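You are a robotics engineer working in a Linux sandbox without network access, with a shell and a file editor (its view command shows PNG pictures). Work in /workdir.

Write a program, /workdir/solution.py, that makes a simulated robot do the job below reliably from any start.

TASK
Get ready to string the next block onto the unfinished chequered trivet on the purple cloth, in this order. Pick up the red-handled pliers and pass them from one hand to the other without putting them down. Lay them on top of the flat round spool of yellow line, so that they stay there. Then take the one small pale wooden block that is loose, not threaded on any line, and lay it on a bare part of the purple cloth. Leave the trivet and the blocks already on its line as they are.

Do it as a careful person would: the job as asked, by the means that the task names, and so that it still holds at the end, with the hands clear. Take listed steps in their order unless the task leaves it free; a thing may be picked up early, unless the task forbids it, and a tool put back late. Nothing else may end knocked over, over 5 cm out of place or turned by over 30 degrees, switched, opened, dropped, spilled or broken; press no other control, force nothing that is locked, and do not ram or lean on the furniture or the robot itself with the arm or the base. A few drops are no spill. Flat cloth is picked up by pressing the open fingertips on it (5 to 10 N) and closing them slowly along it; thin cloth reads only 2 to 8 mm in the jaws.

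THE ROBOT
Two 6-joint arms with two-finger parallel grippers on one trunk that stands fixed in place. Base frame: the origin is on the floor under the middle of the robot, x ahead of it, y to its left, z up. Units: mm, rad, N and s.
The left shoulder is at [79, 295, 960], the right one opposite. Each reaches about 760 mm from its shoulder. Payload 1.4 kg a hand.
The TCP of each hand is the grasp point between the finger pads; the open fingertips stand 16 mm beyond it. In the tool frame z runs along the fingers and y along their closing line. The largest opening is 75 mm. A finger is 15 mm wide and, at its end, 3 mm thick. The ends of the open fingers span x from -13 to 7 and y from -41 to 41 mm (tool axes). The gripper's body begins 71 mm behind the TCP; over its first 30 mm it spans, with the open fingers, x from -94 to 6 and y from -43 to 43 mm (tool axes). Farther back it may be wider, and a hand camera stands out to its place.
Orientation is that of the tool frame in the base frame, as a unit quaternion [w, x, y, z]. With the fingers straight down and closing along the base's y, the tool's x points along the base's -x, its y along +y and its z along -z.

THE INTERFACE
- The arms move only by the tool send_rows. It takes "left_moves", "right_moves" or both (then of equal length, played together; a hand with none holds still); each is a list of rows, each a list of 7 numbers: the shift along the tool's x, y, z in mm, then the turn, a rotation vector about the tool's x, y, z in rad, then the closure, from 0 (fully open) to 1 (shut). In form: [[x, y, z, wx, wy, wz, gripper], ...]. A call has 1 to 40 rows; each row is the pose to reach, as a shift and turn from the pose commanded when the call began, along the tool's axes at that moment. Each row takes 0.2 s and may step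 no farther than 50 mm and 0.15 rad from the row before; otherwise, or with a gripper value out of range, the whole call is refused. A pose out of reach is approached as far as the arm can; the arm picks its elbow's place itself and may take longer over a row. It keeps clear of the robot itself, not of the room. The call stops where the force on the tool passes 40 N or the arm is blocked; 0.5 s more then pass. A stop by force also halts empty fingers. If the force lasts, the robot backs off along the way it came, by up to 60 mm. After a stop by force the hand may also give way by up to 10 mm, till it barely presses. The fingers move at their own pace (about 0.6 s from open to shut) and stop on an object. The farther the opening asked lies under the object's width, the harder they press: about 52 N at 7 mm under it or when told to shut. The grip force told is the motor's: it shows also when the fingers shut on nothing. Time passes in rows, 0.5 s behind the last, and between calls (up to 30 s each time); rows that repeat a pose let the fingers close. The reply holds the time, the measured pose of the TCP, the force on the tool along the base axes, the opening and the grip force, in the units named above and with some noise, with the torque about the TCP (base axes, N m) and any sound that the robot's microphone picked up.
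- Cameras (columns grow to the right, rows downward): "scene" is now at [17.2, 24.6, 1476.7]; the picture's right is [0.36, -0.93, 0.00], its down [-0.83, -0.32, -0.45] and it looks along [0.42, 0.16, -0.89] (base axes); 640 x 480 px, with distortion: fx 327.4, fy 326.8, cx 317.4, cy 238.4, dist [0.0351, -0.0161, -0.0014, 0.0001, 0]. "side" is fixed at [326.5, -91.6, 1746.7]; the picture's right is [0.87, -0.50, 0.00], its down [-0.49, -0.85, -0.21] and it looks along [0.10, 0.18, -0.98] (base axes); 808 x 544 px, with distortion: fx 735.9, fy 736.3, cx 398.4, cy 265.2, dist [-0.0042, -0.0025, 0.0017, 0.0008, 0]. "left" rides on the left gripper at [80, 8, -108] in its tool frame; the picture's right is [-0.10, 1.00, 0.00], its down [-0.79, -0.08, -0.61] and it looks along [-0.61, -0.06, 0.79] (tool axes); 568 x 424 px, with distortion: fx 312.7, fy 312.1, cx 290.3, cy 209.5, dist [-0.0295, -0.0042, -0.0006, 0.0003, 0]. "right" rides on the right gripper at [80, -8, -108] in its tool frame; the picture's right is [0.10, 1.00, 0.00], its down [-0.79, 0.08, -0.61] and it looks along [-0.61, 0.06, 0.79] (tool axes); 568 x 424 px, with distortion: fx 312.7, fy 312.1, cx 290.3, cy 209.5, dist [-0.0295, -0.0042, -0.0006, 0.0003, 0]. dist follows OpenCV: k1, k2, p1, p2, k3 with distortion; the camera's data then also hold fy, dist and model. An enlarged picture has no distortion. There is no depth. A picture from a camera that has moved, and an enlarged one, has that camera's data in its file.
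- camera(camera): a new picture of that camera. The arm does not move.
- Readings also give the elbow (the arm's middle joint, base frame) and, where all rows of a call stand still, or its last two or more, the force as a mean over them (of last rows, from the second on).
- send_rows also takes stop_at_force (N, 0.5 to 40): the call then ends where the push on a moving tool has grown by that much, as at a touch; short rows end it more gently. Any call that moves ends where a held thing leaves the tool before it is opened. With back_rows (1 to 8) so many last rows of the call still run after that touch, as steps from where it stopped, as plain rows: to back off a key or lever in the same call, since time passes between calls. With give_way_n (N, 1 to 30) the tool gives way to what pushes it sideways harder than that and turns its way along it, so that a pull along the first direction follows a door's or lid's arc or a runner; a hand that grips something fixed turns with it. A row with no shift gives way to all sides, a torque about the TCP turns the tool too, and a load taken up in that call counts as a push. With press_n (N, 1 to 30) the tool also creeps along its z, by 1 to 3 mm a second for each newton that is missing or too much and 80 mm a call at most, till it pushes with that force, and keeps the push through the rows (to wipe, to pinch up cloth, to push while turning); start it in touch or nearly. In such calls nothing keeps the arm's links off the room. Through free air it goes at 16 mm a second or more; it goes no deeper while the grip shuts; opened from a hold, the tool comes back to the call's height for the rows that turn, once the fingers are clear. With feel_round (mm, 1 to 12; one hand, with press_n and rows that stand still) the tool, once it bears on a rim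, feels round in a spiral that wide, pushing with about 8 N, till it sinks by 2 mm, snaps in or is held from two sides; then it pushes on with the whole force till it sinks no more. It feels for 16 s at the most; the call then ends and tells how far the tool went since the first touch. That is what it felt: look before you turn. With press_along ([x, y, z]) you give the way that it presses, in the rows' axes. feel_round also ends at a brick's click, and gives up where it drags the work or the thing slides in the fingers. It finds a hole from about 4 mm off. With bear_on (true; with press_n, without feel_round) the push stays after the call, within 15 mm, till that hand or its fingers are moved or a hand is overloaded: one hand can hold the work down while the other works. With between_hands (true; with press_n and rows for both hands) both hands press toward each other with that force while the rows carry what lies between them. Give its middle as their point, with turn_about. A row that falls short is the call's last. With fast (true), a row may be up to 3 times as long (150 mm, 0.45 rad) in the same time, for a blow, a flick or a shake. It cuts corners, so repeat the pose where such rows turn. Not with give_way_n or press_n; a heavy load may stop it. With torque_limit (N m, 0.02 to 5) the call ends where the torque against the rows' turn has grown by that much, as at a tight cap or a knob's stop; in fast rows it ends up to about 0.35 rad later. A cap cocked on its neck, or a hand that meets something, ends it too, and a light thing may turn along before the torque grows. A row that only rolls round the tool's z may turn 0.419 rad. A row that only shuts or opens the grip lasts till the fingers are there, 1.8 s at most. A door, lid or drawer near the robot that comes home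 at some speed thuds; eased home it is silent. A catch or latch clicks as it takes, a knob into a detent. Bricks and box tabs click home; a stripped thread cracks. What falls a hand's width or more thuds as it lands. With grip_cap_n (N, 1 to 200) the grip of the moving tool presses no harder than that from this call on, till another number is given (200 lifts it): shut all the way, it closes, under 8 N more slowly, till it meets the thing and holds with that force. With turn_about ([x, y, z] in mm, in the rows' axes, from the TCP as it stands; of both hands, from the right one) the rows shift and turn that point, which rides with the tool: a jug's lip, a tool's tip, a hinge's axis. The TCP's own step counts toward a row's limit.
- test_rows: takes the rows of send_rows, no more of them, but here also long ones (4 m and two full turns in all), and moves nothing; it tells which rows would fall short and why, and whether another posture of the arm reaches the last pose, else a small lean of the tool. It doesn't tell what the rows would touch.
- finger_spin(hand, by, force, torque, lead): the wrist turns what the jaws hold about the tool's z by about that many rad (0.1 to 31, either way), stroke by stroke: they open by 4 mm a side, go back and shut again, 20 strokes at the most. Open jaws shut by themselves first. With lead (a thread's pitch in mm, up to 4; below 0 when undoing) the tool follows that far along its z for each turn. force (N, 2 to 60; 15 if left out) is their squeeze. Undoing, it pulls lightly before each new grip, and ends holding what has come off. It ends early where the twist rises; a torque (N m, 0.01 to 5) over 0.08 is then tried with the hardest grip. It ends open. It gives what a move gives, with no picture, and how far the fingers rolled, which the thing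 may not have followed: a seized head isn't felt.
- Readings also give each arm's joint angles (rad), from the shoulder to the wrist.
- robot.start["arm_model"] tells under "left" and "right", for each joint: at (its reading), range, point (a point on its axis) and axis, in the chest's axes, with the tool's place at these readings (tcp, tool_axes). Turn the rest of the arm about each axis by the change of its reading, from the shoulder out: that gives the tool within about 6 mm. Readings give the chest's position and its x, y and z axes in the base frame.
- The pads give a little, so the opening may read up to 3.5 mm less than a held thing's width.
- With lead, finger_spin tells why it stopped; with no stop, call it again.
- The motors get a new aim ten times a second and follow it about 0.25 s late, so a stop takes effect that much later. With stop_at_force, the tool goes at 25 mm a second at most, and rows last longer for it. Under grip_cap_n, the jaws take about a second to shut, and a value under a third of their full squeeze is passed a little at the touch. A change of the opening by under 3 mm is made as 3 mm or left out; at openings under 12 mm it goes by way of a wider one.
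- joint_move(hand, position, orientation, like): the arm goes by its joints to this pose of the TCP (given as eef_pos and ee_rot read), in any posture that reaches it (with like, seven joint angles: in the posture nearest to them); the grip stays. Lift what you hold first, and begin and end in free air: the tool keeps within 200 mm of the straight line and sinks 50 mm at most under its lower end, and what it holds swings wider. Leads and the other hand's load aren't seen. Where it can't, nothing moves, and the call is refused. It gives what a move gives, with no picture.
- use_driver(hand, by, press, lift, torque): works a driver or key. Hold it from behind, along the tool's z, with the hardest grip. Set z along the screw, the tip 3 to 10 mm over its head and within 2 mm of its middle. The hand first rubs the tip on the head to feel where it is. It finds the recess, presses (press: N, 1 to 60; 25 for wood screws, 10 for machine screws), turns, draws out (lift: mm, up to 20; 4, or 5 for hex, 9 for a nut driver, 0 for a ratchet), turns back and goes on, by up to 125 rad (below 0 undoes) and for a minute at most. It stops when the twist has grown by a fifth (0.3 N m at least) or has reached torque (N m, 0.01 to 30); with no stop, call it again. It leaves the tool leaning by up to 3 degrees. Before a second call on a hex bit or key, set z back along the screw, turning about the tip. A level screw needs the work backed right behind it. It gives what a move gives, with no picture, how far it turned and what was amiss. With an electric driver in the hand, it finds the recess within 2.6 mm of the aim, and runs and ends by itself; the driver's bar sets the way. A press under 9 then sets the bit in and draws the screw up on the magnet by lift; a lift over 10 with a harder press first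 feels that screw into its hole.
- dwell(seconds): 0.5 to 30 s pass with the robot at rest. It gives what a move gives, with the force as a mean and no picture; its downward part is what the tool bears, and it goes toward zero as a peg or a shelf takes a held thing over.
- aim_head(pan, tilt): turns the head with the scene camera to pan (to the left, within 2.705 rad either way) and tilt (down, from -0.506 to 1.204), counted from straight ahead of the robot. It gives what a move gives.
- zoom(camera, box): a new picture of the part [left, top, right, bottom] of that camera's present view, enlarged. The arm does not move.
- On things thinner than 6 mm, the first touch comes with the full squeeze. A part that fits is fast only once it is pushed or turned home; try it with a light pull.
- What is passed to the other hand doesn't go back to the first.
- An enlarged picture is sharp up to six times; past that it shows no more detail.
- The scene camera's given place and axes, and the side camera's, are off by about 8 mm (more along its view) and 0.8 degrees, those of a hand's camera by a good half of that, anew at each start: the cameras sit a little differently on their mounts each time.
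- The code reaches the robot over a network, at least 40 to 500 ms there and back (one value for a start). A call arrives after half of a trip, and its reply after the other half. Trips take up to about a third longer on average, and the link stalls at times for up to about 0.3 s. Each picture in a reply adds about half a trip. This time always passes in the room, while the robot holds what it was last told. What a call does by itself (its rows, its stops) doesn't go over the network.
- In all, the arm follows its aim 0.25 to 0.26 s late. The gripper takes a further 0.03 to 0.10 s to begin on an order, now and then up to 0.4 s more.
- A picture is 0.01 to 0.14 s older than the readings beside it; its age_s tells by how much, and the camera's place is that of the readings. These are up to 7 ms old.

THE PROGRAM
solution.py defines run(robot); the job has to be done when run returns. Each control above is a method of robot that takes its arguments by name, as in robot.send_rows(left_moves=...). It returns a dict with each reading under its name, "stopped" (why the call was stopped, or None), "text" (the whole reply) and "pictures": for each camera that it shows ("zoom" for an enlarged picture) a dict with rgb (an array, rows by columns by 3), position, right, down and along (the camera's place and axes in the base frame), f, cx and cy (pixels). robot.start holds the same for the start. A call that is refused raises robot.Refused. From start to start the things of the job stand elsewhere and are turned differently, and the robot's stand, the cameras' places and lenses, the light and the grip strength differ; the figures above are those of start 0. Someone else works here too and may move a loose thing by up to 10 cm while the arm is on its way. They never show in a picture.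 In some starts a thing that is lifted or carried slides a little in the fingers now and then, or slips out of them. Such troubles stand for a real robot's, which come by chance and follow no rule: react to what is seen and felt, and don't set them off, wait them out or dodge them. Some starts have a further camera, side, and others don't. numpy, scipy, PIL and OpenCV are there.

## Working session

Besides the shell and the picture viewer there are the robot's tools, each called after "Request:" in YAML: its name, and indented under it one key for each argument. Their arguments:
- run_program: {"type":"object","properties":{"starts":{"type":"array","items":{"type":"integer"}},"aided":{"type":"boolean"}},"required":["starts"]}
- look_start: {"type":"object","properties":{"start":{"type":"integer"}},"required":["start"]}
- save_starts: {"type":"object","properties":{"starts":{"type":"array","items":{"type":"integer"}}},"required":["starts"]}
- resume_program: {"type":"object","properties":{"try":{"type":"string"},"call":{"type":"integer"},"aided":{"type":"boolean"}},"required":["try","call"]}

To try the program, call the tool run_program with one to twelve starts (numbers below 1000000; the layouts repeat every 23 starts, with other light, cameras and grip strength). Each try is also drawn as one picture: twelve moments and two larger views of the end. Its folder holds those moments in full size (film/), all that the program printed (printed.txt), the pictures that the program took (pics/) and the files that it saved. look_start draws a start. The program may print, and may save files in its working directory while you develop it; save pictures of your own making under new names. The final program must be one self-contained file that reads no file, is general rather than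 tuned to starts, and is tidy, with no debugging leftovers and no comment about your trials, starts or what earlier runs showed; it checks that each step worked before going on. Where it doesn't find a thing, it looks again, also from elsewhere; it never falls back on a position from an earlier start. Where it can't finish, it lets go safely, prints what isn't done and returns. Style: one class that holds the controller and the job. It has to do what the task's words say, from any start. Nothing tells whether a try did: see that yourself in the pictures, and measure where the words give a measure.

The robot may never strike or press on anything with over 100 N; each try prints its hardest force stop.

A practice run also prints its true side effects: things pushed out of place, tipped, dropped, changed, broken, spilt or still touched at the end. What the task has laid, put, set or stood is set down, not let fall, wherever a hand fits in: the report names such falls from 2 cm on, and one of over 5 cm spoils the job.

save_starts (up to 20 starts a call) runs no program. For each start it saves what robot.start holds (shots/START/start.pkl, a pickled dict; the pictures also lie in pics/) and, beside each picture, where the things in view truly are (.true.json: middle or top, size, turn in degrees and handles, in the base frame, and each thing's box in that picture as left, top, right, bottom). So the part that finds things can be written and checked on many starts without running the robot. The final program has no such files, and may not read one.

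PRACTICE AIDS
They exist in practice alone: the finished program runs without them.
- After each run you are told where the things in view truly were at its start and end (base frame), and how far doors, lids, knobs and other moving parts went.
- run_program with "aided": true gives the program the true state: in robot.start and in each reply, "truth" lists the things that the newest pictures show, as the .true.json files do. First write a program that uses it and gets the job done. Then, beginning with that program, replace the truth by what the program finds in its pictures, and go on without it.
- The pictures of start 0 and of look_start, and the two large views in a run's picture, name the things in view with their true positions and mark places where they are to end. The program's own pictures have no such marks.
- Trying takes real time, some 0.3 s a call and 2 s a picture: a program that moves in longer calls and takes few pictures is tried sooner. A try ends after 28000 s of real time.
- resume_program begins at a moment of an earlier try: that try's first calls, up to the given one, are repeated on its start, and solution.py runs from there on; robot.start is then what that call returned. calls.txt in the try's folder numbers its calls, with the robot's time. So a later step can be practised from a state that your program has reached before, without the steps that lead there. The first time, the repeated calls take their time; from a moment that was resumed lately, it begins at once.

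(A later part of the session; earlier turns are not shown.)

```bash
cd /workdir; cat dev/harness.py; cat dev/show.py; cat dev/brief.sh; cat dev/ed.py; ls runs; ls
```

```text
import sys,pickle,time; sys.path.insert(0,'/workdir/dev')
import job
from job import *
np.set_printoptions(suppress=True,linewidth=200,precision=2)
def brief(x):
    if isinstance(x,tuple) and len(x)==2 and isinstance(x[0],np.ndarray) and np.shape(x[1])==(3,3):
        R=x[1]
        if abs(R[2,2]-1)<1e-6: return '%s@%.0f'%(x[0].round(1),np.degrees(yaw_of(x)))
        return '%s z(%.0f,%.0f) x%s'%(x[0].round(1),np.degrees(np.arctan2(R[1,2],R[0,2])),np.degrees(np.arccos(np.clip(-R[2,2],-1,1))),R[:,0].round(2))
    if isinstance(x,(tuple,list)): return '('+', '.join(brief(y) for y in x)+')'
    if isinstance(x,np.ndarray): return str(x.round(1))
    if isinstance(x,float): return '%.1f'%x
    if callable(x): return x.__name__
    if isinstance(x,dict): return '.'
    return str(x)
NAMES={'pliers':'pliers','spool':'line spool','block':'pale wooden block'}
class Dev(Job):
    def __init__(s,robot):
        s.f=open('dbg.txt','w'); s.log=[]; s.T={t['name']:t for t in robot.start.get('truth') or []}; s.stack=[]; s.moves=[]; s.maps=[]
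        super().__init__(robot)
        for f in ('fit_outline','track_cloth'):
            if not hasattr(job,'_'+f): setattr(job,'_'+f,getattr(job,f))
        def fit(picture,outline,guess,spread,*a):
            r=job._fit_outline(picture,outline,guess,spread,*a); s.log[-1]['fits'].append((picture['pose'],outline,r,guess)); return r
        job.fit_outline=fit
    def pr(s,*a): print('%6.1f'%s.state['time'],' '*len(s.stack),*a,file=s.f,flush=True)
    def send(s,hand,poses,**o):
        ok=super().send(hand,poses,**o)
        odd=[l for l in s.state['text'].split('\n') if not l.startswith(('left_','right_','time','chest','head','left joints','right joints'))]
        if odd or not ok: s.pr('ODD',ok,s.state['stopped'],odd,s.opening(hand),s.state[hand+'_eef_pos'])
        return ok
    def follow(s,hand,path,pace,learn=True):
        ok=super().follow(hand,path,pace,learn); s.moves.append(dict(hand=hand,path=path,cmd=s.command[hand],q=s.joints(hand),read=s.reading(hand),learn=learn and ok,load=s.held[hand] and s.held[hand][0])); (p,R),_=forward(hand,path[-1]); p1,R1=s.reading(hand)
        s.pr('move',hand[0],s.pose(hand)[0].round(),'err',(p1-p).round(1),np.degrees(turn_of(R1@R.T)).round(1),'trim',s.trim[hand][:3].round(),'op',s.opening(hand),'' if learn else 'nolearn'); return ok
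    def grip(s,hand,*a,**k):
        r=super().grip(hand,*a,**k); s.pr('grip',hand[0],brief(a),s.opening(hand),s.state[hand+'_grip_force']); return r
    def picture(s,camera,box=None):
        reply=s.robot.camera(camera=camera) if box is None else s.robot.zoom(camera=camera,box=box)
        class R:
            camera=zoom=staticmethod(lambda **k:reply)
        rb,s.robot=s.robot,R
        try: p=super().picture(camera,box)
        finally: s.robot=rb
        for t in reply.get('truth') or []: s.T[t['name']]=t
        s.log.append(dict(cam=camera,tag='/'.join(s.stack),pic=dict(p),time=s.state['time'],truth={t['name']:t for t in reply.get('truth') or []},T=dict(s.T),fits=[],held=dict(s.held),places=dict(s.places),hue=dict(s.hue),mount=dict(s.mount),
            reading={h:s.reading(h) for h in SIDE},joints={h:s.joints(h) for h in SIDE},opening={h:s.opening(h) for h in SIDE},offset={h:s.offset[h].copy() for h in SIDE},mat_yaw=s.mat_yaw))
        return p
    def fits(s): return ' '.join('%.2f/%.2f'%f[2][1:] for f in s.log[-1]['fits'])
    def look(s,hand):
        p=super().look(hand); o=s.offset[hand]; s.log[-1]['offset'][hand]=o.copy(); return p
    def sight(s,hand,name):
        r=super().sight(hand,name); o=s.offset[hand]; t=s.log[-1]['truth'].get(NAMES.get(name))
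        s.pr('sight #%d'%(len(s.log)-1),hand[0],name,brief(s.places[name]),s.fits(),'off',o[:3].round(),np.degrees(o[3:]).round(1),'true %s@%d'%(t['centre'],t['yaw']) if t else ''); return r
    def check_grip(s,hand,p):
        super().check_grip(hand,p)
        if s.held[hand][0]=='pliers': s.pr('held #%d'%(len(s.log)-1),hand[0],s.held[hand][1][0].round(1),'x',s.held[hand][1][1][:,0].round(2),'z',s.held[hand][1][1][:,2].round(2),s.fits())
    def survey(s):
        s.stack.append('survey'); super().survey(); s.stack.pop()
        s.pr('survey #%d'%(len(s.log)-5),{k:brief(v) for k,v in s.places.items()},'yaw %.1f'%np.degrees(s.mat_yaw),s.laid,s.fits())
        s.maps.append({k:np.packbits(getattr(s,k)) for k in('table','bare','trivet','clutter')}|dict(places=dict(s.places),at=len(s.log)-5))
    def save(s):
        for l in s.log: l['pic']['rgb']=cv2.imencode('.png',l['pic']['rgb'])[1]
        pickle.dump(s.moves,open('moves.pkl','wb')); pickle.dump(s.log,open('log.pkl','wb')); pickle.dump(s.maps,open('maps.pkl','wb'))
def wrap(n,enter,only_false=False):
    def f(s,*a,**k):
        if enter: s.pr('>',n,*[brief(x) for x in a]); s.stack.append(n)
        try: r=getattr(Job,n)(s,*a,**k)
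        finally:
            if enter: s.stack.pop()
        if not only_false or not r: s.pr('<' if enter else '=',n,'' if enter else a[0],brief(r),*([s.fits()] if n=='hand_over' else []))
        return r
    f.__name__=n; setattr(Dev,n,f)
for n in 'pass_pliers lay_pliers lay_block pull_block hand_over pick_up put_down let_go'.split(): wrap(n,True)
for n in 'pliers_grasp block_grasp block_pull meeting'.split(): wrap(n,False)
for n in 'travel line descend locate'.split(): wrap(n,False,True)
def _laying(s,hand,place,held=None):
    r=Job.laying(s,hand,place,held)
    if not held: s.pr('= laying',hand,brief(r))
    return r
Dev.laying=_laying
def dev_run(robot):
    j=Dev(robot); t=time.process_time()
    try: j.work()
    finally: j.pr('END cpu %.0f'%(time.process_time()-t),j.laid); j.save()
def load(path):
    L=pickle.load(open(path+'/log.pkl','rb'))
    for l in L:
        l['pic']['rgb']=cv2.imdecode(l['pic']['rgb'],1)
        l['offset']={h:np.r_[0,0,o[3],o[:3]] if len(o)==4 else o for h,o in l['offset'].items()}
    return L
def true_pliers(t):
    yaw=np.radians(t['yaw']); v=heading(yaw+np.pi/2); c=np.array(t['centre'],float)
    return lying(*(c+v*8*np.sign((np.array(t['handles'][0])-c)@v))[:2],yaw,c[2])
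def true_block(t): return lying(t['centre'][0],t['centre'][1],np.radians(t['yaw']),t['centre'][2])
def prep(l,frame='base'):
    """a logged hand picture as look() would give it"""
    h=l['cam']; p=dict(l['pic']); pos,ax=compose(inverse(l['reading'][h]),p['pose']); p['pose']=(pos+l['mount'][h][0],ax)
    p['raw']=p['layers']=colour_layers(p['rgb'],hue_of_mat(p['rgb'],l['hue'][h])); p=hidden(p,gripper_pieces(l['opening'][h]))
    if frame=='base': p['pose']=compose(offset_pose(l['reading'][h],l['offset'][h]),p['pose'])
    return p
def draw(p,outline,pose,im=None,s=1,col=(0,255,0)):
    if im is None: im=cv2.resize((255*(p['rgb'][...,::-1]/255.)**.75).astype(np.uint8),None,fx=s,fy=s,interpolation=cv2.INTER_CUBIC)
    poses=(pose[0][None],pose[1][None])
    for layer,points,outward,radius,hh in outline:
        points,outward=placed(poses,points),placed((0*poses[0],poses[1]),outward); sight,top=unit(points-p['pose'][0]),poses[1][:,None,:,2]
        outward=unit(outward-dot(outward,sight)[...,None]*sight); points=points+radius*outward+hh*np.tanh(20*dot(outward,top))[...,None]*top
        for u in project(p,points)[0]: cv2.circle(im,tuple(int(round(v)) for v in (u+.5)*s-.5),1,col,-1)
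    return im
def sheet(ims,n,path='/workdir/dev/m1.png'):
    h=max(i.shape[0] for i in ims); w=max(i.shape[1] for i in ims); ims=[np.pad(i,((0,h-i.shape[0]),(0,w-i.shape[1]),(0,0))) for i in ims]
    while len(ims)%n: ims.append(ims[0]*0)
    cv2.imwrite(path,np.vstack([np.hstack(ims[i:i+n]) for i in range(0,len(ims),n)]))
RUNS=['008_start7','008_start14','008_start15','009_start8','009_start18','009_start30','009_start3']
ID=(np.zeros(3),np.eye(3))
def planof(L,at):
    plan=plan_view([l['pic'] for l in L[at:at+5]]); plan['layers']=colour_layers(plan['rgb'],hue_of_mat(plan['rgb'],11)); return plan
"""show.py RUN idx... : logged pictures with their fits; sN: survey N"""
import sys; sys.path.insert(0,'/workdir/dev')
from harness import *
import glob
ims=[]; L=None
for a in sys.argv[1:]:
    if '_' in a: run='/workdir/runs/'+a.replace('_','_start') if 'start' not in a else '/workdir/runs/'+a; L=load(run); continue
    if a[0]=='s':
        m=pickle.load(open(run+'/maps.pkl','rb'))[int(a[1:])]; p=planof(L,m['at']); im=(255*(p['rgb'][...,::-1]/255.)**.75).astype(np.uint8).copy()
        for k,c in (('table',(255,255,0)),('clutter',(255,0,0)),('bare',(0,255,255)),('trivet',(255,255,255))):
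            cv2.drawContours(im,cv2.findContours(np.unpackbits(m[k]).reshape(MAP_SHAPE),1,1)[0],-1,c,1)
        for k,v in m['places'].items():
            if v and k in OUTLINES: draw(p,OUTLINES[k][0],v,im)
            elif v: cv2.circle(im,tuple(map(int,cells(v[0]))),3,(0,255,0),-1)
        ims.append(im[190:790,:520]); continue
    l=L[int(a)]; p=dict(l['pic']); im=(255*(p['rgb'][...,::-1]/255.)**.75).astype(np.uint8).copy()
    for pose,o,r,g in l['fits']: draw(dict(p,pose=pose),o,r[0],im,col=(0,255,0) if r[1]>.5 else (255,200,0))
    cv2.putText(im,a+' '+' '.join('%.2f'%f[2][1] for f in l['fits']),(4,16),0,.5,(255,255,255),1); ims.append(im)
sheet(ims,min(len(ims),3 if len(ims)!=4 else 2))
#!/bin/bash
# brief.sh RUN : the log without plain moves
grep -v -E ' move [lr] | grip [lr] ' /workdir/runs/${1/_/_start}/dbg.txt | sed -E 's/  +/ /g; s/\[ /[/g; s/\. / /g; s/\.\]/]/g; s/\.0,/,/g' | cut -c1-${2:-190}
import glob
def sub(a,b,n=1):
    hits=[p for p in sorted(glob.glob('/workdir/dev/parts/*.py')) if a in open(p).read()]
    total=sum(open(p).read().count(a) for p in hits); assert total==n,(a,total)
    for p in hits: s=open(p).read(); open(p,'w').write(s.replace(a,b))
def between(a,b,new):
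    hits=[p for p in sorted(glob.glob('/workdir/dev/parts/*.py')) if a in open(p).read()]; assert len(hits)==1,(a,hits)
    s=open(hits[0]).read(); assert s.count(a)==1,a; i=s.index(a); j=s.index(b,i+1) if b else len(s); open(hits[0],'w').write(s[:i]+new+s[j:])
003_start0
004_start0
004_start1
005_start0
006_start2
007_start0
008_start14
008_start15
008_start7
009_start18
009_start3
009_start30
009_start8
010_start1
011_start1
011_start8
dev
pics
runs
shots
solution.py
start0
```

```bash
cd /workdir; dev/brief.sh 011_1 170 | head -90
```

```text
 0.0 > pass_pliers
 14.1 survey #2 {'pliers': '[229.4 414.3 768 ]@50', 'spool': '[485.4 -105.3 782 ]@-74', 'block': '[614.5 78.5 764 ]@-101', 'cloth': '[508 118.5 762 ]@0'} yaw 44.4 {'plier
 14.1 = pliers_grasp left (0.3, [262.1 452.9 777.1] z(-130,10) x[-0.64 -0.75 0.17], 55.0)
 14.1 = pliers_grasp right (inf, [264 455.2 777.9] z(-130,30) x[-0.56 -0.66 0.5 ], 55.0)
 14.1 > pick_up left pliers pliers_grasp 200
 14.1 = pliers_grasp left (0.3, [262.1 452.9 777.1] z(-130,10) x[-0.64 -0.75 0.17], 55.0)
 23.8 sight #7 l pliers [224 417 768]@49 0.94/0.50 off [0 0 -1] [-0.2 -2 -0.9] true [231, 412, 768.0]@50
 23.8 = pliers_grasp left (0.3, [257.1 455.3 777.1] z(-131,10) x[-0.64 -0.75 0.17], 55.0)
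 26.3 sight #8 l pliers [222.7 418.8 768 ]@49 0.96/0.55 off [0 0 -2] [-0.4 -2.3 -1.2] true [231, 412, 768.0]@50
 29.4 sight #9 l pliers [222.6 418.7 768 ]@49 0.96/0.51 off [0 0 -2] [-0.9 -2.5 -1.5] true [231, 412, 768.0]@50
 32.6 sight #10 l pliers [222.6 419.1 768 ]@49 0.91/0.52 off [0 0 -2] [-1.2 -2.5 -1.6] true [231, 412, 768.0]@50
 36.5 held #11 l [47.9 2.9 16.8] x [-0.99 -0.03 -0.13] z [0.13 -0 -0.99] 0.91/0.38
 36.5 < pick_up True
 36.5 > hand_over left right
 37.7 = meeting left ([370.8 158.8 970.2] z(-78,84) x[-0.38 0.02 -0.93], [-1.5 0 6.3] z(0,3) x[-1 0 -0.05])
 51.4 held #12 l [44.9 0.8 19.5] x [-0.99 -0.03 -0.14] z [0.14 -0.01 -0.99] 0.77/0.41
 85.5 held #17 r [-6.1 1.2 9.7] x [-1 0.01 0.08] z [-0.08 -0.02 -1 ] 0.85/0.74
 85.5 < hand_over True 0.85/0.74
 85.5 < pass_pliers None
 85.5 > lay_pliers
 85.5 > put_down right spool
 98.8 = laying right (0.5, [486.3 -120.2 799.2] z(79,5) x[-0.01 -1 -0.08], 75.0)
 110.1 held #18 r [-3.6 0.4 8.1] x [-1 0 0.04] z [-0.04 -0.01 -1 ] 0.98/0.74
 110.1 sight #18 r spool [485.4 -105.3 782 ]@-74 0.98/0.74 0.83/0.26 off [1 -15 -1] [-0.3 1.3 -1.8] true [483, -91, 771.0]@-12
 110.1 = laying right (0, [485.7 -117.1 798.8] z(71,2) x[-0 -1 -0.04], 75.0)
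 112.8 held #19 r [-3.1 0.3 7 ] x [-1 0 0.02] z [-0.02 -0.01 -1 ] 0.97/0.72
 112.8 sight #19 r spool [485.9 -101.9 782 ]@-74 0.97/0.72 0.82/0.23 off [1 -15 -0] [-0.7 1.2 -2.4] true [483, -91, 771.0]@-12
 115.8 held #20 r [-4.1 0.4 8.4] x [-1 -0 0.04] z [-0.04 -0.01 -1 ] 0.97/0.74
 115.8 sight #20 r spool [485 -100.9 782 ]@-74 0.97/0.74 0.89/0.20 off [1 -15 1] [-0.6 1.6 -2.2] true [483, -91, 771.0]@-12
 119.4 held #21 r [-5.2 0.7 9.3] x [-1 0 0.06] z [-0.06 -0 -1 ] 0.92/0.73
 119.4 sight #21 r spool [484.2 -99.3 782 ]@-74 0.92/0.73 0.77/0.17 off [1 -15 4] [-0.8 2.1 -2.2] true [483, -91, 771.0]@-12
 124.0 < put_down [485.1 -107.8 794.7] z(113,179) x[-0 1 -0.02]
 136.0 survey #23 {'pliers': '[481.1 -122.9 790 ]@89', 'spool': '[476 -105.5 782 ]@25', 'block': '[614.6 78.4 764 ]@-101', 'cloth': '[508 118.5 762 ]@0'} yaw 44.4 {'plier
 136.0 < lay_pliers None
 136.0 > lay_block
 136.0 = block_grasp left (3.3, [609 79.4 777.3] z(-11,32) x[-0.83 0.16 -0.53], 47.0)
 136.0 = block_grasp right (inf, [613.5 76.5 777.8] z(61,20) x[0.45 0.82 0.34], 35.0)
 136.0 > pick_up left block block_grasp 25
 136.0 = block_grasp left (3.3, [609 79.4 777.3] z(-11,32) x[-0.83 0.16 -0.53], 47.0)
 151.9 sight #28 l block [614.6 78.4 764 ]@-101 0.90/1.00 0.88/1.00 off [3 -7 0] [0.2 -0.5 -0.7] true [610, 89, 764.0]@79
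 151.9 = block_grasp left (2.3, [609.5 79.3 777.4] z(-11,28) x[-0.87 0.16 -0.47], 47.0)
 154.8 sight #29 l block [614.9 80.7 764 ]@-100 0.92/1.00 0.87/1.00 off [3 -7 1] [0.3 -0.6 -1 ] true [610, 89, 764.0]@79
 157.8 sight #30 l block [615.6 81.1 764 ]@-103 0.93/1.00 0.82/1.00 off [3 -7 1] [0.2 -0.4 -0.8] true [610, 89, 764.0]@79
 161.0 sight #31 l block [614.8 80.9 764 ]@-102 0.89/1.00 0.67/1.00 off [3 -7 1] [0.2 -0.5 -1.1] true [610, 89, 764.0]@79
 166.6 < pick_up True
 166.6 > put_down left cloth
 166.6 = laying left (0, [500 119.7 779.5] z(-9,27) x[-0.88 0.14 -0.46], 37.3)
 171.9 sight #33 l cloth [508 118.5 762 ]@0 off [5 -9 -1] [0.2 -0.5 -1 ] 
 171.9 = laying left (0, [500 119.7 779.5] z(-9,27) x[-0.88 0.14 -0.46], 37.3)
 174.2 sight #34 l cloth [508 118.5 762 ]@0 off [3 -9 -0] [0.2 -0.7 -1.1] 
 177.3 sight #35 l cloth [508 118.5 762 ]@0 off [3 -7 -1] [0.1 -0.7 -0.9] 
 180.4 sight #36 l cloth [508 118.5 762 ]@0 off [-1 -7 2] [0.2 -0.4 -0.9] 
 185.1 < put_down [506.5 117 766.8] z(171,180) x[-0.17 -0.98 -0 ]
 196.7 survey #38 {'pliers': '[481.1 -122.9 790 ]@89', 'spool': '[476 -105.4 782 ]@27', 'block': 'None', 'cloth': '[508 118.5 762 ]@0'} yaw 44.4 {'pliers': np.True_, 'blo
 196.7 < lay_block None
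 196.7 > lay_block
 201.3 survey #43 {'pliers': '[481.1 -122.9 790 ]@89', 'spool': '[476 -105.3 782 ]@25', 'block': '[565.7 122.6 764 ]@4', 'cloth': '[508 118.5 762 ]@0'} yaw 44.4 {'pliers'
 201.3 = block_grasp left (0.8, [562.3 122.4 777.3] z(4,16) x[-0.96 -0.06 -0.28], 35.0)
 201.3 = block_grasp right (inf, [567.8 122 777.8] z(166,20) x[-0.91 0.23 0.34], 35.0)
 201.3 > pick_up left block block_grasp 25
 201.3 = block_grasp left (0.8, [562.3 122.4 777.3] z(4,16) x[-0.96 -0.06 -0.28], 35.0)
 218.1 sight #48 l block None 0.43/1.00 0.46/1.00 0.43/1.00 0.42/1.00 0.17/0.73 0.46/1.00 0.44/1.00 0.14/1.00 off [-1 -7 1] [0.1 -0.3 -0.6] true [500, 125, 767.0]@80
 218.1 < pick_up False
 218.1 < lay_block None
 218.1 > lay_block
 230.1 survey #49 {'pliers': '[481.1 -122.9 790 ]@89', 'spool': '[476 -105.3 782 ]@27', 'block': '[565.3 122.6 764 ]@2', 'cloth': '[508 118.5 762 ]@0'} yaw 44.4 {'pliers'
 230.1 = block_grasp left (0.8, [561.9 122.5 777.3] z(2,16) x[-0.96 -0.04 -0.28], 35.0)
 230.1 = block_grasp right (inf, [567.4 122 777.8] z(164,20) x[-0.9 0.26 0.34], 35.0)
 230.1 > pick_up left block block_grasp 25
 230.1 = block_grasp left (0.8, [561.9 122.5 777.3] z(2,16) x[-0.96 -0.04 -0.28], 35.0)
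 245.3 sight #54 l block None 0.44/1.00 0.46/1.00 0.44/1.00 0.43/1.00 0.33/0.43 0.45/1.00 0.45/1.00 0.16/1.00 off [-1 -7 1] [-0 -0.4 -0.6] true [500, 125, 767.0]@80
 245.3 < pick_up False
 245.3 < lay_block None
 245.3 > lay_block
 257.1 survey #55 {'pliers': '[481.1 -122.9 790 ]@89', 'spool': '[476.1 -105.3 782 ]@24', 'block': 'None', 'cloth': '[508 118.5 762 ]@0'} yaw 44.4 {'pliers': np.True_, 'b
 272.9 ODD False None ['left hand out of reach, approached as far as the arm can: row 26 (row 26: joint 4 at its end (1 is at the shoulder); short by 4.0 mm and 0.017 rad
 272.9 = travel left False
 284.9 = block_grasp left (inf, [431.8 209.2 777.8] z(-38,20) x[0.74 -0.58 0.34], 35.0)
 284.9 = block_grasp right (inf, [431.8 209.2 777.8] z(-38,20) x[0.74 -0.58 0.34], 35.0)
 284.9 > pull_block
 284.9 = block_pull left (inf, [444.2 198.3 777.8] z(-38,28) x[-0.61 -0.79 -0 ], 0, [-17 41.7 -0 ])
 284.9 = block_pull right (inf, [445.7 213.7 777.8] z(30,28) x[0.5 -0.87 -0 ], 0, [-45 0.3 -0 ])
 284.9 = block_pull left (inf, [444.2 198.3 777.8] z(-38,28) x[-0.61 -0.79 -0 ], 0, [-17 41.7 -0 ])
 284.9 < pull_block False
 284.9 > pick_up left block block_grasp 25
 284.9 = block_grasp left (inf, [431.8 209.2 777.8] z(-38,20) x[0.74 -0.58 0.34], 35.0)
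 284.9 < pick_up False
 284.9 < lay_block None
 284.9 > lay_block
 284.9 = block_grasp left (inf, [431.8 209.2 777.8] z(-38,20) x[0.74 -0.58 0.34], 35.0)
```

```bash
cd /workdir; python dev/show.py 011_1 s0 s1 s2; ls runs/011_start1 runs/011_start1/film | head -40
```

```text
runs/011_start1:
calls.txt
dbg.txt
film
film.png
log.pkl
maps.pkl
moves.pkl
pics
printed.txt
solution.py

runs/011_start1/film:
00_0s.png
01_14s.png
02_38s.png
03_59s.png
04_78s.png
05_105s.png
06_126s.png
07_158s.png
08_187s.png
09_214s.png
10_257s.png
11_296s.png
```

View /workdir/dev/m1.png

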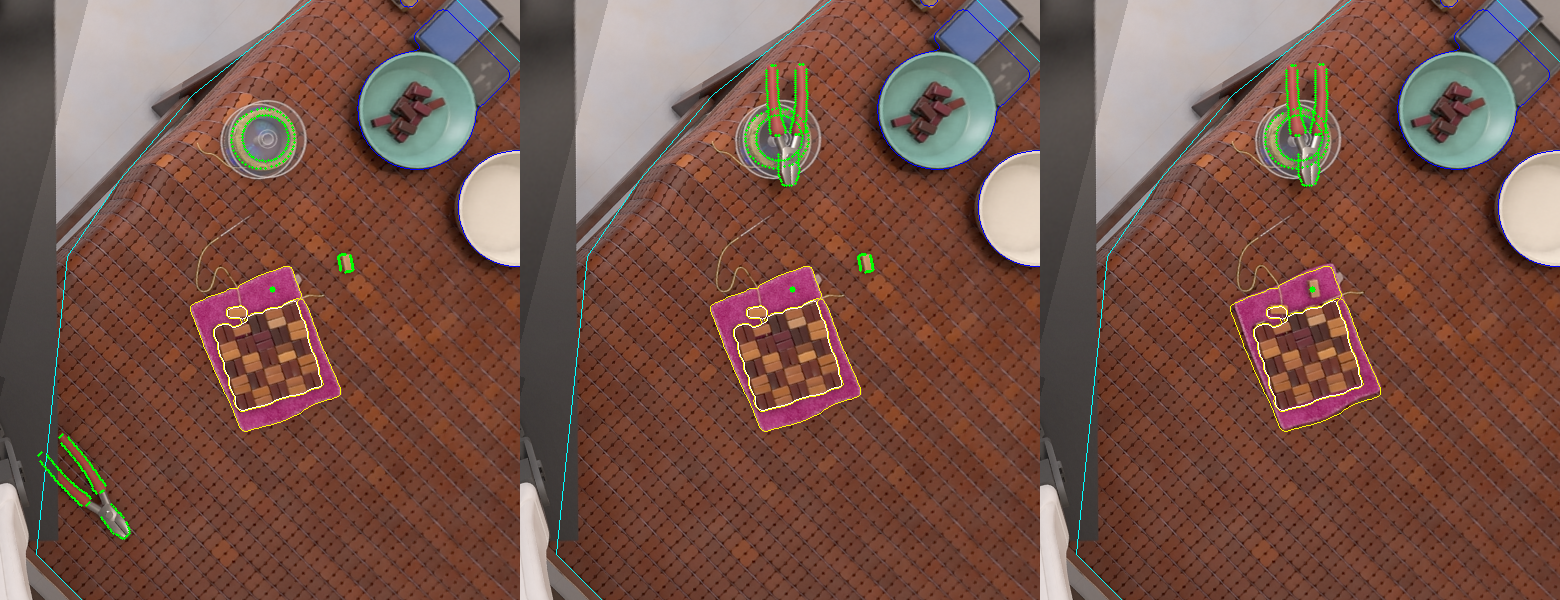

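```bash
cd /workdir; python dev/show.py 011_1 31 33 35 36 37 21; grep -E ' 1(7|8)[0-9]\.[0-9] ' runs/011_start1/dbg.txt | cut -c1-150;  grep -E ' 1(1|2)[0-9]\.[0-9] .*(move|grip)' runs/011_start1/dbg.txt | cut -c1-150
```

```text
 171.9    move l [484. 122. 848.] err [ 0.5 -0.5  0.5] [-0.3  0.  -0. ] trim [ 1. -0.  2.] op 24.9 
 171.9    sight #33 l cloth [508.  118.5 762. ]@0  off [ 5. -9. -1.] [ 0.2 -0.5 -1. ] 
 171.9    = laying left (0.0, [500.  119.7 779.5] z(-9,27) x[-0.88  0.14 -0.46], 37.3)
 174.2    move l [491. 123. 820.] err [0.1 1.4 1.8] [-0.1  0.1  0.2] trim [ 1. -1.  1.] op 24.9 
 174.2    sight #34 l cloth [508.  118.5 762. ]@0  off [ 3. -9. -0.] [ 0.2 -0.7 -1.1] 
 177.3    move l [495. 120. 797.] err [-0.7 -0.5  0.3] [ 0.  -0.2 -0.2] trim [ 2. -1.  1.] op 24.9 
 177.3    sight #35 l cloth [508.  118.5 762. ]@0  off [ 3. -7. -1.] [ 0.1 -0.7 -0.9] 
 180.4    move l [503. 118. 778.] err [ 2.9 -1.5  5.7] [-0.2 -0.7  0. ] trim [ 2. -1.  1.] op 24.9 nolearn
 180.4    sight #36 l cloth [508.  118.5 762. ]@0  off [-1. -7.  2.] [ 0.2 -0.4 -0.9] 
 182.1    grip l (37.3) 36.9 0.0
 185.1    move l [487. 121. 829.] err [ 0.   0.8 -0.7] [ 0.2 -0.1  0.1] trim [ 2. -1.  1.] op 36.9 
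 185.1   < put_down  [506.5 117.  766.8] z(171,180) x[-0.17 -0.98 -0.  ]
 186.9    move l [486. 121. 836.] err [ 1.5  0.1 -0.3] [-0.  -0.1  0. ] trim [ 1. -1.  2.] op 36.9 
 110.1    move r [ 487. -121.  870.] err [0.9 1.8 1.2] [ 0.6 -0.5  0.3] trim [-1. -0.  0.] op 47.7 
 112.8    move r [ 483. -118.  837.] err [-2.2 -0.5 -2.1] [-0.1  0.2 -0.2] trim [0. 0. 2.] op 47.7 
 115.8    move r [ 486. -113.  819.] err [-0.1  1.4  2. ] [ 0.2 -0.2  0.3] trim [ 0. -0.  0.] op 47.7 
 119.4    move r [ 486. -113.  801.] err [ 0.3 -0.5  9.2] [ 0.  -0.4 -0.1] trim [ 0. -0.  0.] op 47.7 nolearn
 121.0    grip r (71.7) 71.7 0.0
 124.0    move r [ 488. -116.  854.] err [-0.6 -2.2 -1.1] [-0.3 -0.  -0. ] trim [1. 1. 1.] op 71.7 
 126.3    move r [ 488. -117.  866.] err [ 0.7 -0.2 -0.4] [-0. -0. -0.] trim [0. 1. 1.] op 71.7 
```

View /workdir/dev/m1.png

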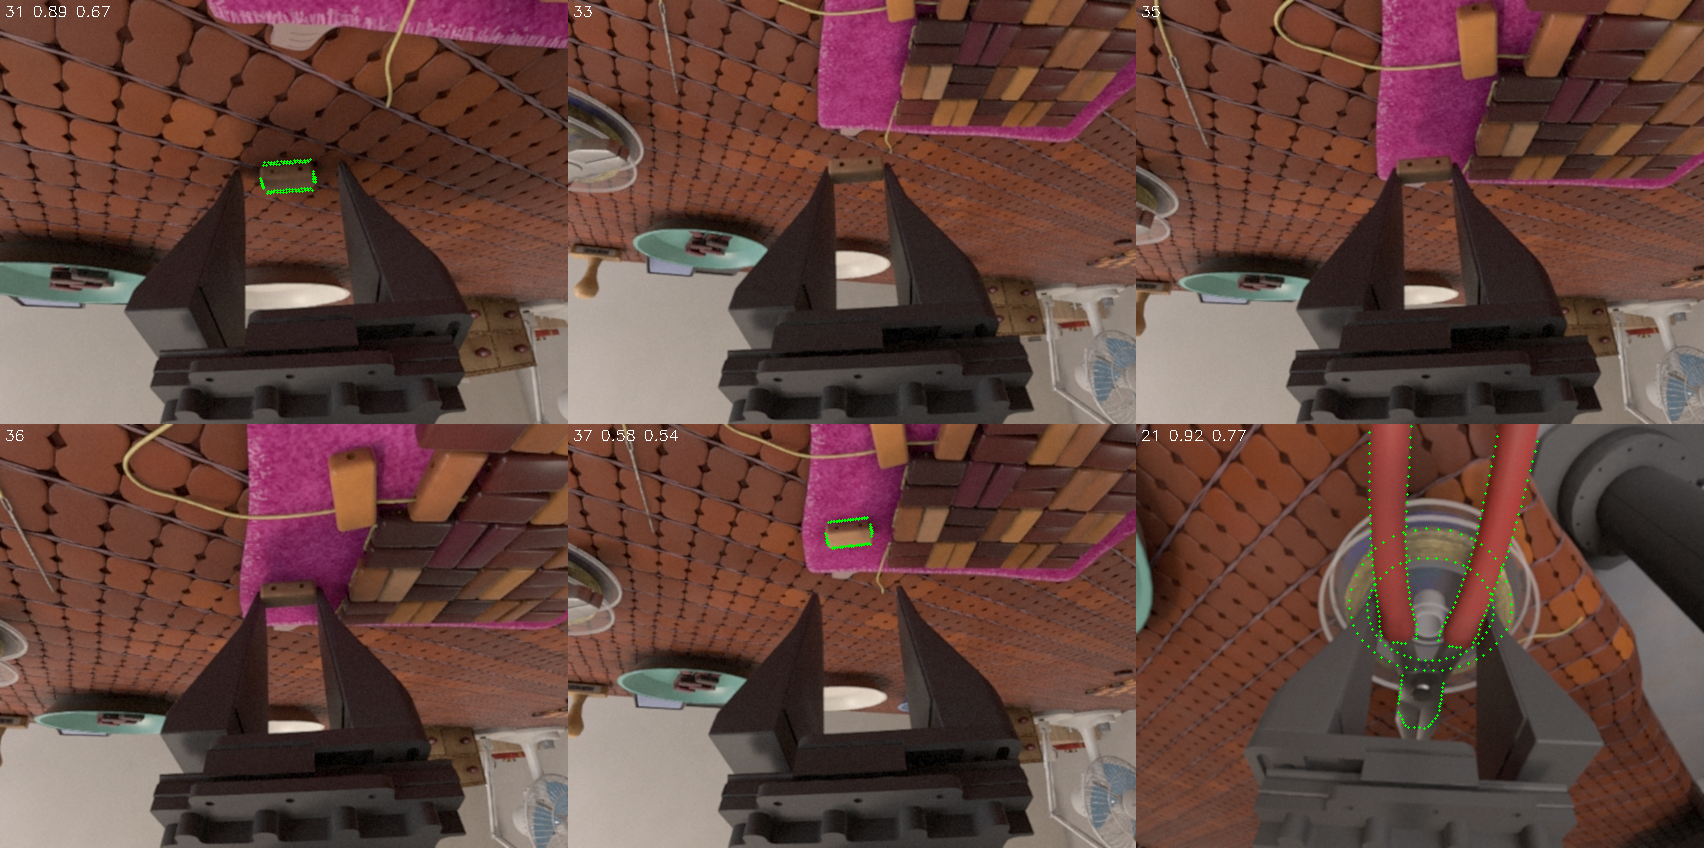

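```bash
cd /workdir; python dev/show.py 011_1 18 19 20 22; dev/brief.sh 011_8 150 | sed -n 1,200p | grep -v -E 'pliers_grasp (right|left) \(inf' | head -120
```

```text
 0.0 > pass_pliers
 15.0 survey #2 {'pliers': '[329.8 290.7 768 ]@-93', 'spool': '[617.8 -54.9 782 ]@-24', 'block': '[707 -15 764]@-104', 'cloth': '[574 124.5 762 ]@0'} 
 15.0 = pliers_grasp left (0.1, [327.5 240.5 776.6] z(-93,5) x[-0.05 -1 0.09], 55.0)
 15.0 = pliers_grasp right (2.8, [327.3 235.4 777.4] z(87,30) x[-0.04 -0.87 -0.5 ], 55.0)
 15.0 > pick_up left pliers pliers_grasp 200
 15.0 = pliers_grasp left (0.1, [327.5 240.5 776.6] z(-93,5) x[-0.05 -1 0.09], 55.0)
 28.9 sight #7 l pliers [326.2 295.4 768 ]@-93 0.91/0.94 off [0 0 5] [-2.6 -0.7 4.3] true [322, 297, 768.0]@-93
 28.9 = pliers_grasp left (0.1, [323.4 245.3 776.6] z(-93,5) x[-0.06 -0.99 0.09], 55.0)
 31.9 sight #8 l pliers [326.7 296.1 768 ]@-93 0.94/0.76 off [0 0 5] [-3.1 -1.1 4.2] true [322, 297, 768.0]@-93
 35.1 sight #9 l pliers [326.6 296.7 768 ]@-93 0.95/0.60 off [0 0 5] [-3.1 -1 4 ] true [322, 297, 768.0]@-93
 38.5 sight #10 l pliers [326.8 297.7 768 ]@-94 0.96/0.46 off [0 0 6] [-3 -0.8 3.8] true [322, 297, 768.0]@-93
 44.5 held #11 l [-51.7 -0 6.1] x [1 0.01 0.09] z [0.09 0 -1 ] 0.94/0.19 0.95/0.19
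 44.5 < pick_up True
 44.5 > hand_over left right
 46.1 = meeting left ([401.9 83.3 891.5] z(-72,85) x[-0.92 -0.32 0.22], [6.4 -0 6.8] z(180,39) x[0.78 -0 -0.63])
 56.8 held #12 l [-51.7 -0 6.1] x [1 0.01 0.09] z [0.09 0 -1 ] 0.34/0.22 0.36/0.21
 83.5 = line right False
 83.5 < hand_over False 0.59/1.00
 83.5 < pass_pliers None
 83.5 > pass_pliers
 83.5 > hand_over left right
 84.4 = meeting left ([401.9 83.3 891.5] z(-72,85) x[-0.92 -0.32 0.22], [6.4 -0 6.8] z(180,39) x[0.78 -0 -0.63])
 96.6 held #17 l [-51.7 -0 6.1] x [1 0.01 0.09] z [0.09 0 -1 ] 0.44/0.21 0.61/0.38
 119.9 < hand_over False 0.56/0.99
 119.9 < pass_pliers None
 119.9 > pass_pliers
 119.9 > hand_over left right
 120.7 = meeting left ([401.9 83.3 891.5] z(-72,85) x[-0.92 -0.32 0.22], [6.4 -0 6.8] z(180,39) x[0.78 -0 -0.63])
 123.8 held #22 l [-51.7 -0 6.1] x [1 0.01 0.09] z [0.09 0 -1 ] 0.45/0.22 0.45/0.22
 145.1 < hand_over False 0.56/0.98
 145.1 < pass_pliers None
 145.1 > pass_pliers
 145.1 > hand_over left right
 146.0 = meeting left ([401.9 83.3 891.5] z(-72,85) x[-0.92 -0.32 0.22], [6.4 -0 6.8] z(180,39) x[0.78 -0 -0.63])
 149.6 held #27 l [-51.7 -0 6.1] x [1 0.01 0.09] z [0.09 0 -1 ] 0.51/0.19 0.59/0.38
 175.7 < hand_over True 0.53/1.00
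 175.7 < pass_pliers None
 175.7 > lay_pliers
 201.5 survey #32 {'pliers': '[432.1 2.8 768 ]@-124', 'spool': '[617.7 -54.8 782 ]@88', 'block': '[709.4 -14.9 764 ]@74', 'cloth': '[574 124.5 762 ]@0
 201.5 > pick_up right pliers pliers_grasp 200
 201.5 = pliers_grasp right (2.3, [428.4 -2.7 776.8] z(56,40) x[-0.43 -0.64 -0.64], 75.0)
 217.4 sight #37 r pliers [430.3 15.7 768 ]@-125 0.92/0.95 off [0 0 -12] [0.5 5.2 -2.4] true [424, 9, 768.0]@-124
 217.4 = pliers_grasp right (1.5, [426.8 10.8 777.1] z(55,35) x[-0.47 -0.67 -0.57], 75.0)
 220.9 sight #38 r pliers [425.4 15.8 768 ]@-123 0.78/0.92 off [0 0 -11] [0.8 6.6 -1 ] true [424, 9, 768.0]@-124
 224.6 sight #39 r pliers [424.3 14.4 768 ]@-123 0.65/0.95 off [0 0 -10] [0.3 6.4 -0.9] true [424, 9, 768.0]@-124
 228.3 sight #40 r pliers [426.4 17 768 ]@-122 0.58/1.00 off [0 0 -9] [-0.1 6.3 -0.4] true [424, 9, 768.0]@-124
 234.3 held #41 r [-5.3 -0.3 13.3] x [0.81 -0.02 -0.59] z [-0.59 0.01 -0.81] 0.82/0.74
 234.3 < pick_up True
 234.3 > put_down right spool
 234.3 = laying right (3, [613.8 -52.1 801.4] z(-30,41) x[-0.64 0.4 -0.66], 75.0)
 244.2 held #42 r [-2 -1.6 1.3] x [0.76 -0.03 -0.65] z [-0.65 0.01 -0.76] 0.63/0.69 0.69/0.65
 244.2 sight #42 r spool [617.7 -54.8 782 ]@88 0.63/0.69 0.69/0.65 0.93/0.38 off [6 -14 -15] [2.3 3 -0.9] true [618, -54, 771.0]@124
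 244.2 = laying right (3.8, [623.6 -55.2 798.8] z(-21,45) x[-0.65 0.27 -0.71], 75.0)
 247.3 held #43 r [-2 -1.6 1.3] x [0.76 -0.03 -0.65] z [-0.65 0.01 -0.76] 0.63/0.65 0.64/0.70
 247.3 sight #43 r spool [615 -54.9 782 ]@88 0.63/0.65 0.64/0.70 0.77/0.47 off [6 -14 -16] [2.3 3 -0.6] true [618, -54, 771.0]@124
 250.7 held #44 r [-3.4 -2.4 0.9] x [0.76 -0.03 -0.65] z [-0.65 0 -0.76] 0.68/0.64
 250.7 sight #44 r spool [614.3 -55.2 782 ]@88 0.68/0.64 0.71/0.52 off [6 -14 -17] [2.1 2.9 -0.5] true [618, -54, 771.0]@124
 254.5 held #45 r [-3.4 -2.4 0.9] x [0.76 -0.03 -0.65] z [-0.65 0 -0.76] 0.64/0.59 0.51/0.61
 254.5 sight #45 r spool [614.4 -53.8 782 ]@88 0.64/0.59 0.51/0.61 0.46/0.45 off [6 -14 -15] [2 2.9 -0.3] true [619, -53, 771.0]@124
 260.2 < put_down [620.5 -57.7 802.5] z(161,175) x[-0.94 0.33 -0.08]
 270.4 survey #47 {'pliers': '[633.5 -58.3 790 ]@160', 'spool': '[617.7 -54 782 ]@-170', 'block': '[707.1 -14.9 764 ]@-101', 'cloth': '[574 124.5 762 
 270.4 < lay_pliers None
 270.4 > lay_block
 270.4 = block_grasp left (inf, [706.1 -16.7 777.8] z(61,20) x[0.45 0.82 0.34], 35.0)
 270.4 = block_grasp right (inf, [706.1 -16.7 777.8] z(61,20) x[0.45 0.82 0.34], 35.0)
 270.4 > pull_block
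 270.4 = block_pull left (inf, [715 -25.8 777.8] z(-50,28) x[-0.77 -0.64 -0 ], 0, [-7.9 44.3 -0 ])
 270.4 = block_pull right (inf, [716.3 -15.9 777.8] z(-0,28) x[-0 -1 -0], 0, [-38.9 22.7 -0 ])
 270.4 = block_pull left (inf, [715 -25.8 777.8] z(-50,28) x[-0.77 -0.64 -0 ], 0, [-7.9 44.3 -0 ])
 270.4 < pull_block False
 270.4 > pick_up left block block_grasp 25
 270.4 = block_grasp left (inf, [706.1 -16.7 777.8] z(61,20) x[0.45 0.82 0.34], 35.0)
 270.4 < pick_up False
 270.4 < lay_block None
 270.4 > lay_block
 270.4 = block_grasp left (inf, [706.1 -16.7 777.8] z(61,20) x[0.45 0.82 0.34], 35.0)
 270.4 = block_grasp right (inf, [706.1 -16.7 777.8] z(61,20) x[0.45 0.82 0.34], 35.0)
 270.4 > pull_block
 270.4 = block_pull left (inf, [715 -25.8 777.8] z(-50,28) x[-0.77 -0.64 -0 ], 0, [-7.9 44.3 -0 ])
 270.4 = block_pull right (inf, [716.3 -15.9 777.8] z(-0,28) x[-0 -1 -0], 0, [-38.9 22.7 -0 ])
 270.4 = block_pull left (inf, [715 -25.8 777.8] z(-50,28) x[-0.77 -0.64 -0 ], 0, [-7.9 44.3 -0 ])
 270.4 < pull_block False
 270.4 > pick_up left block block_grasp 25
 270.4 = block_grasp left (inf, [706.1 -16.7 777.8] z(61,20) x[0.45 0.82 0.34], 35.0)
 270.4 < pick_up False
 270.4 < lay_block None
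 270.4 > lay_block
 270.4 = block_grasp left (inf, [706.1 -16.7 777.8] z(61,20) x[0.45 0.82 0.34], 35.0)
 270.4 = block_grasp right (inf, [706.1 -16.7 777.8] z(61,20) x[0.45 0.82 0.34], 35.0)
 270.4 > pull_block
 270.4 = block_pull left (inf, [715 -25.8 777.8] z(-50,28) x[-0.77 -0.64 -0 ], 0, [-7.9 44.3 -0 ])
 270.4 = block_pull right (inf, [716.3 -15.9 777.8] z(-0,28) x[-0 -1 -0], 0, [-38.9 22.7 -0 ])
 270.4 = block_pull left (inf, [715 -25.8 777.8] z(-50,28) x[-0.77 -0.64 -0 ], 0, [-7.9 44.3 -0 ])
 270.4 < pull_block False
 270.4 > pick_up left block block_grasp 25
 270.4 = block_grasp left (inf, [706.1 -16.7 777.8] z(61,20) x[0.45 0.82 0.34], 35.0)
 270.4 < pick_up False
 270.4 < lay_block None
 270.4 > lay_block
 270.4 = block_grasp left (inf, [706.1 -16.7 777.8] z(61,20) x[0.45 0.82 0.34], 35.0)
 270.4 = block_grasp right (inf, [706.1 -16.7 777.8] z(61,20) x[0.45 0.82 0.34], 35.0)
 270.4 > pull_block
 270.4 = block_pull left (inf, [715 -25.8 777.8] z(-50,28) x[-0.77 -0.64 -0 ], 0, [-7.9 44.3 -0 ])
 270.4 = block_pull right (inf, [716.3 -15.9 777.8] z(-0,28) x[-0 -1 -0], 0, [-38.9 22.7 -0 ])
 270.4 = block_pull left (inf, [715 -25.8 777.8] z(-50,28) x[-0.77 -0.64 -0 ], 0, [-7.9 44.3 -0 ])
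 270.4 < pull_block False
 270.4 > pick_up left block block_grasp 25
 270.4 = block_grasp left (inf, [706.1 -16.7 777.8] z(61,20) x[0.45 0.82 0.34], 35.0)
 270.4 < pick_up False
 270.4 < lay_block None
 270.4 > lay_block
 270.4 = block_grasp left (inf, [706.1 -16.7 777.8] z(61,20) x[0.45 0.82 0.34], 35.0)
 270.4 = block_grasp right (inf, [706.1 -16.7 777.8] z(61,20) x[0.45 0.82 0.34], 35.0)
 270.4 > pull_block
 270.4 = block_pull left (inf, [715 -25.8 777.8] z(-50,28) x[-0.77 -0.64 -0 ], 0, [-7.9 44.3 -0 ])
 270.4 = block_pull right (inf, [716.3 -15.9 777.8] z(-0,28) x[-0 -1 -0], 0, [-38.9 22.7 -0 ])
 270.4 = block_pull left (inf, [715 -25.8 777.8] z(-50,28) x[-0.77 -0.64 -0 ], 0, [-7.9 44.3 -0 ])
 270.4 < pull_block False
 270.4 > pick_up left block block_grasp 25
 270.4 = block_grasp left (inf, [706.1 -16.7 777.8] z(61,20) x[0.45 0.82 0.34], 35.0)
```

View /workdir/dev/m1.png

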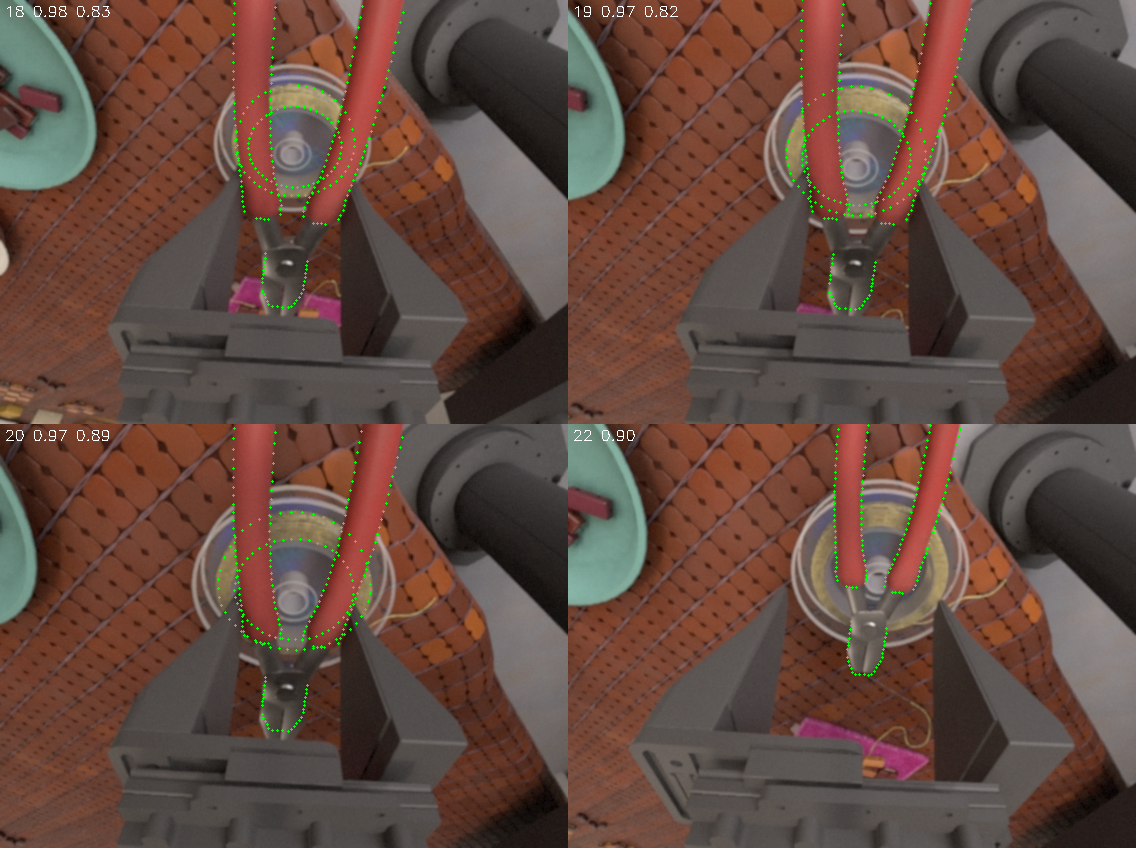

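```bash
cd /workdir; python dev/show.py 011_8 12 13 14 15 16 31; sed -n '/56.8/,/83.5/p' runs/011_start8/dbg.txt | cut -c1-170; sed -n '/149.6/,/201.5/p' runs/011_start8/dbg.txt | cut -c1-170
```

```text
  56.8    move l [403.  84. 891.] err [ 1.3  0.8 -0.4] [0.3 1.4 0.3] trim [-0.  0.  0.] op 25.5 
  56.8    held #12 l [-51.7  -0.    6.1] x [1.   0.01 0.09] z [ 0.09  0.   -1.  ] 0.34/0.22 0.36/0.21
  70.4    move r [458. -13. 876.] err [1.7 0.5 0.7] [-0.1 -0.3 -0.3] trim [-0.  0.  0.] op 75.1 
  74.3    move r [447.  36. 878.] err [-0.3  0.6  0.2] [0.  0.4 0.1] trim [-0.  0.  0.] op 75.1 
  77.4    move r [441.  65. 881.] err [-0.  -0.9  0.2] [-0.  -0.3  0.2] trim [-0.  0.  0.] op 75.1 
  80.5    move r [439.  95. 885.] err [0.4 1.  0.7] [ 0.1 -0.1  0.2] trim [-0. -0. -0.] op 75.1 
  82.2    grip r (0) 0.0 44.6
  83.5    grip r (75.0) 74.8 0.0
 149.6    move l [402.  83. 893.] err [-0.2 -0.3  1. ] [0.1 0.  0.1] trim [-1. -0.  1.] op 24.4 
 149.6    held #27 l [-51.7  -0.    6.1] x [1.   0.01 0.09] z [ 0.09  0.   -1.  ] 0.51/0.19 0.59/0.38
 153.9    move r [453. -16. 877.] err [-1.1 -0.8 -0.6] [-0.   0.6 -0.3] trim [1. 0. 2.] op 75.1 
 157.8    move r [452.  36. 883.] err [0.9 0.6 2.8] [ 0.1 -0.8  0. ] trim [0. 0. 0.] op 75.1 
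 161.0    move r [443.  71. 883.] err [ 0.2  0.4 -0.2] [-0.2  0.  -0. ] trim [ 0. -0.  0.] op 75.1 
 163.9    move r [437.  98. 888.] err [-0.  -0.5  0.8] [-0.1 -0.1  0.3] trim [ 0.  0. -0.] op 75.1 
 170.1    grip r (0) 45.2 57.8
 171.6    grip l (75.0) 75.1 0.0
 175.7    move l [377. 147. 900.] err [-1.5 -0.7 -2. ] [ 0.3 -0.5 -0.1] trim [0. 0. 2.] op 75.1 
 175.7   < hand_over  True 0.53/1.00
 175.7  < pass_pliers  None
 175.7  > lay_pliers
 187.2    move l [130. 530. 961.] err [ 0.2 -0.4  1. ] [-0.2 -0.9 -0.1] trim [0. 0. 1.] op 75.1 
 200.2    move r [ 290. -360.  958.] err [-0.1  0.1 -1.6] [ 0.2  0.  -0.5] trim [0. 0. 1.] op 0.0 
 201.5   survey #32 {'pliers': '[432.1   2.8 768. ]@-124', 'spool': '[617.7 -54.8 782. ]@88', 'block': '[709.4 -14.9 764. ]@74', 'cloth': '[574.  124.5 762. ]@0'} yaw 45.
```

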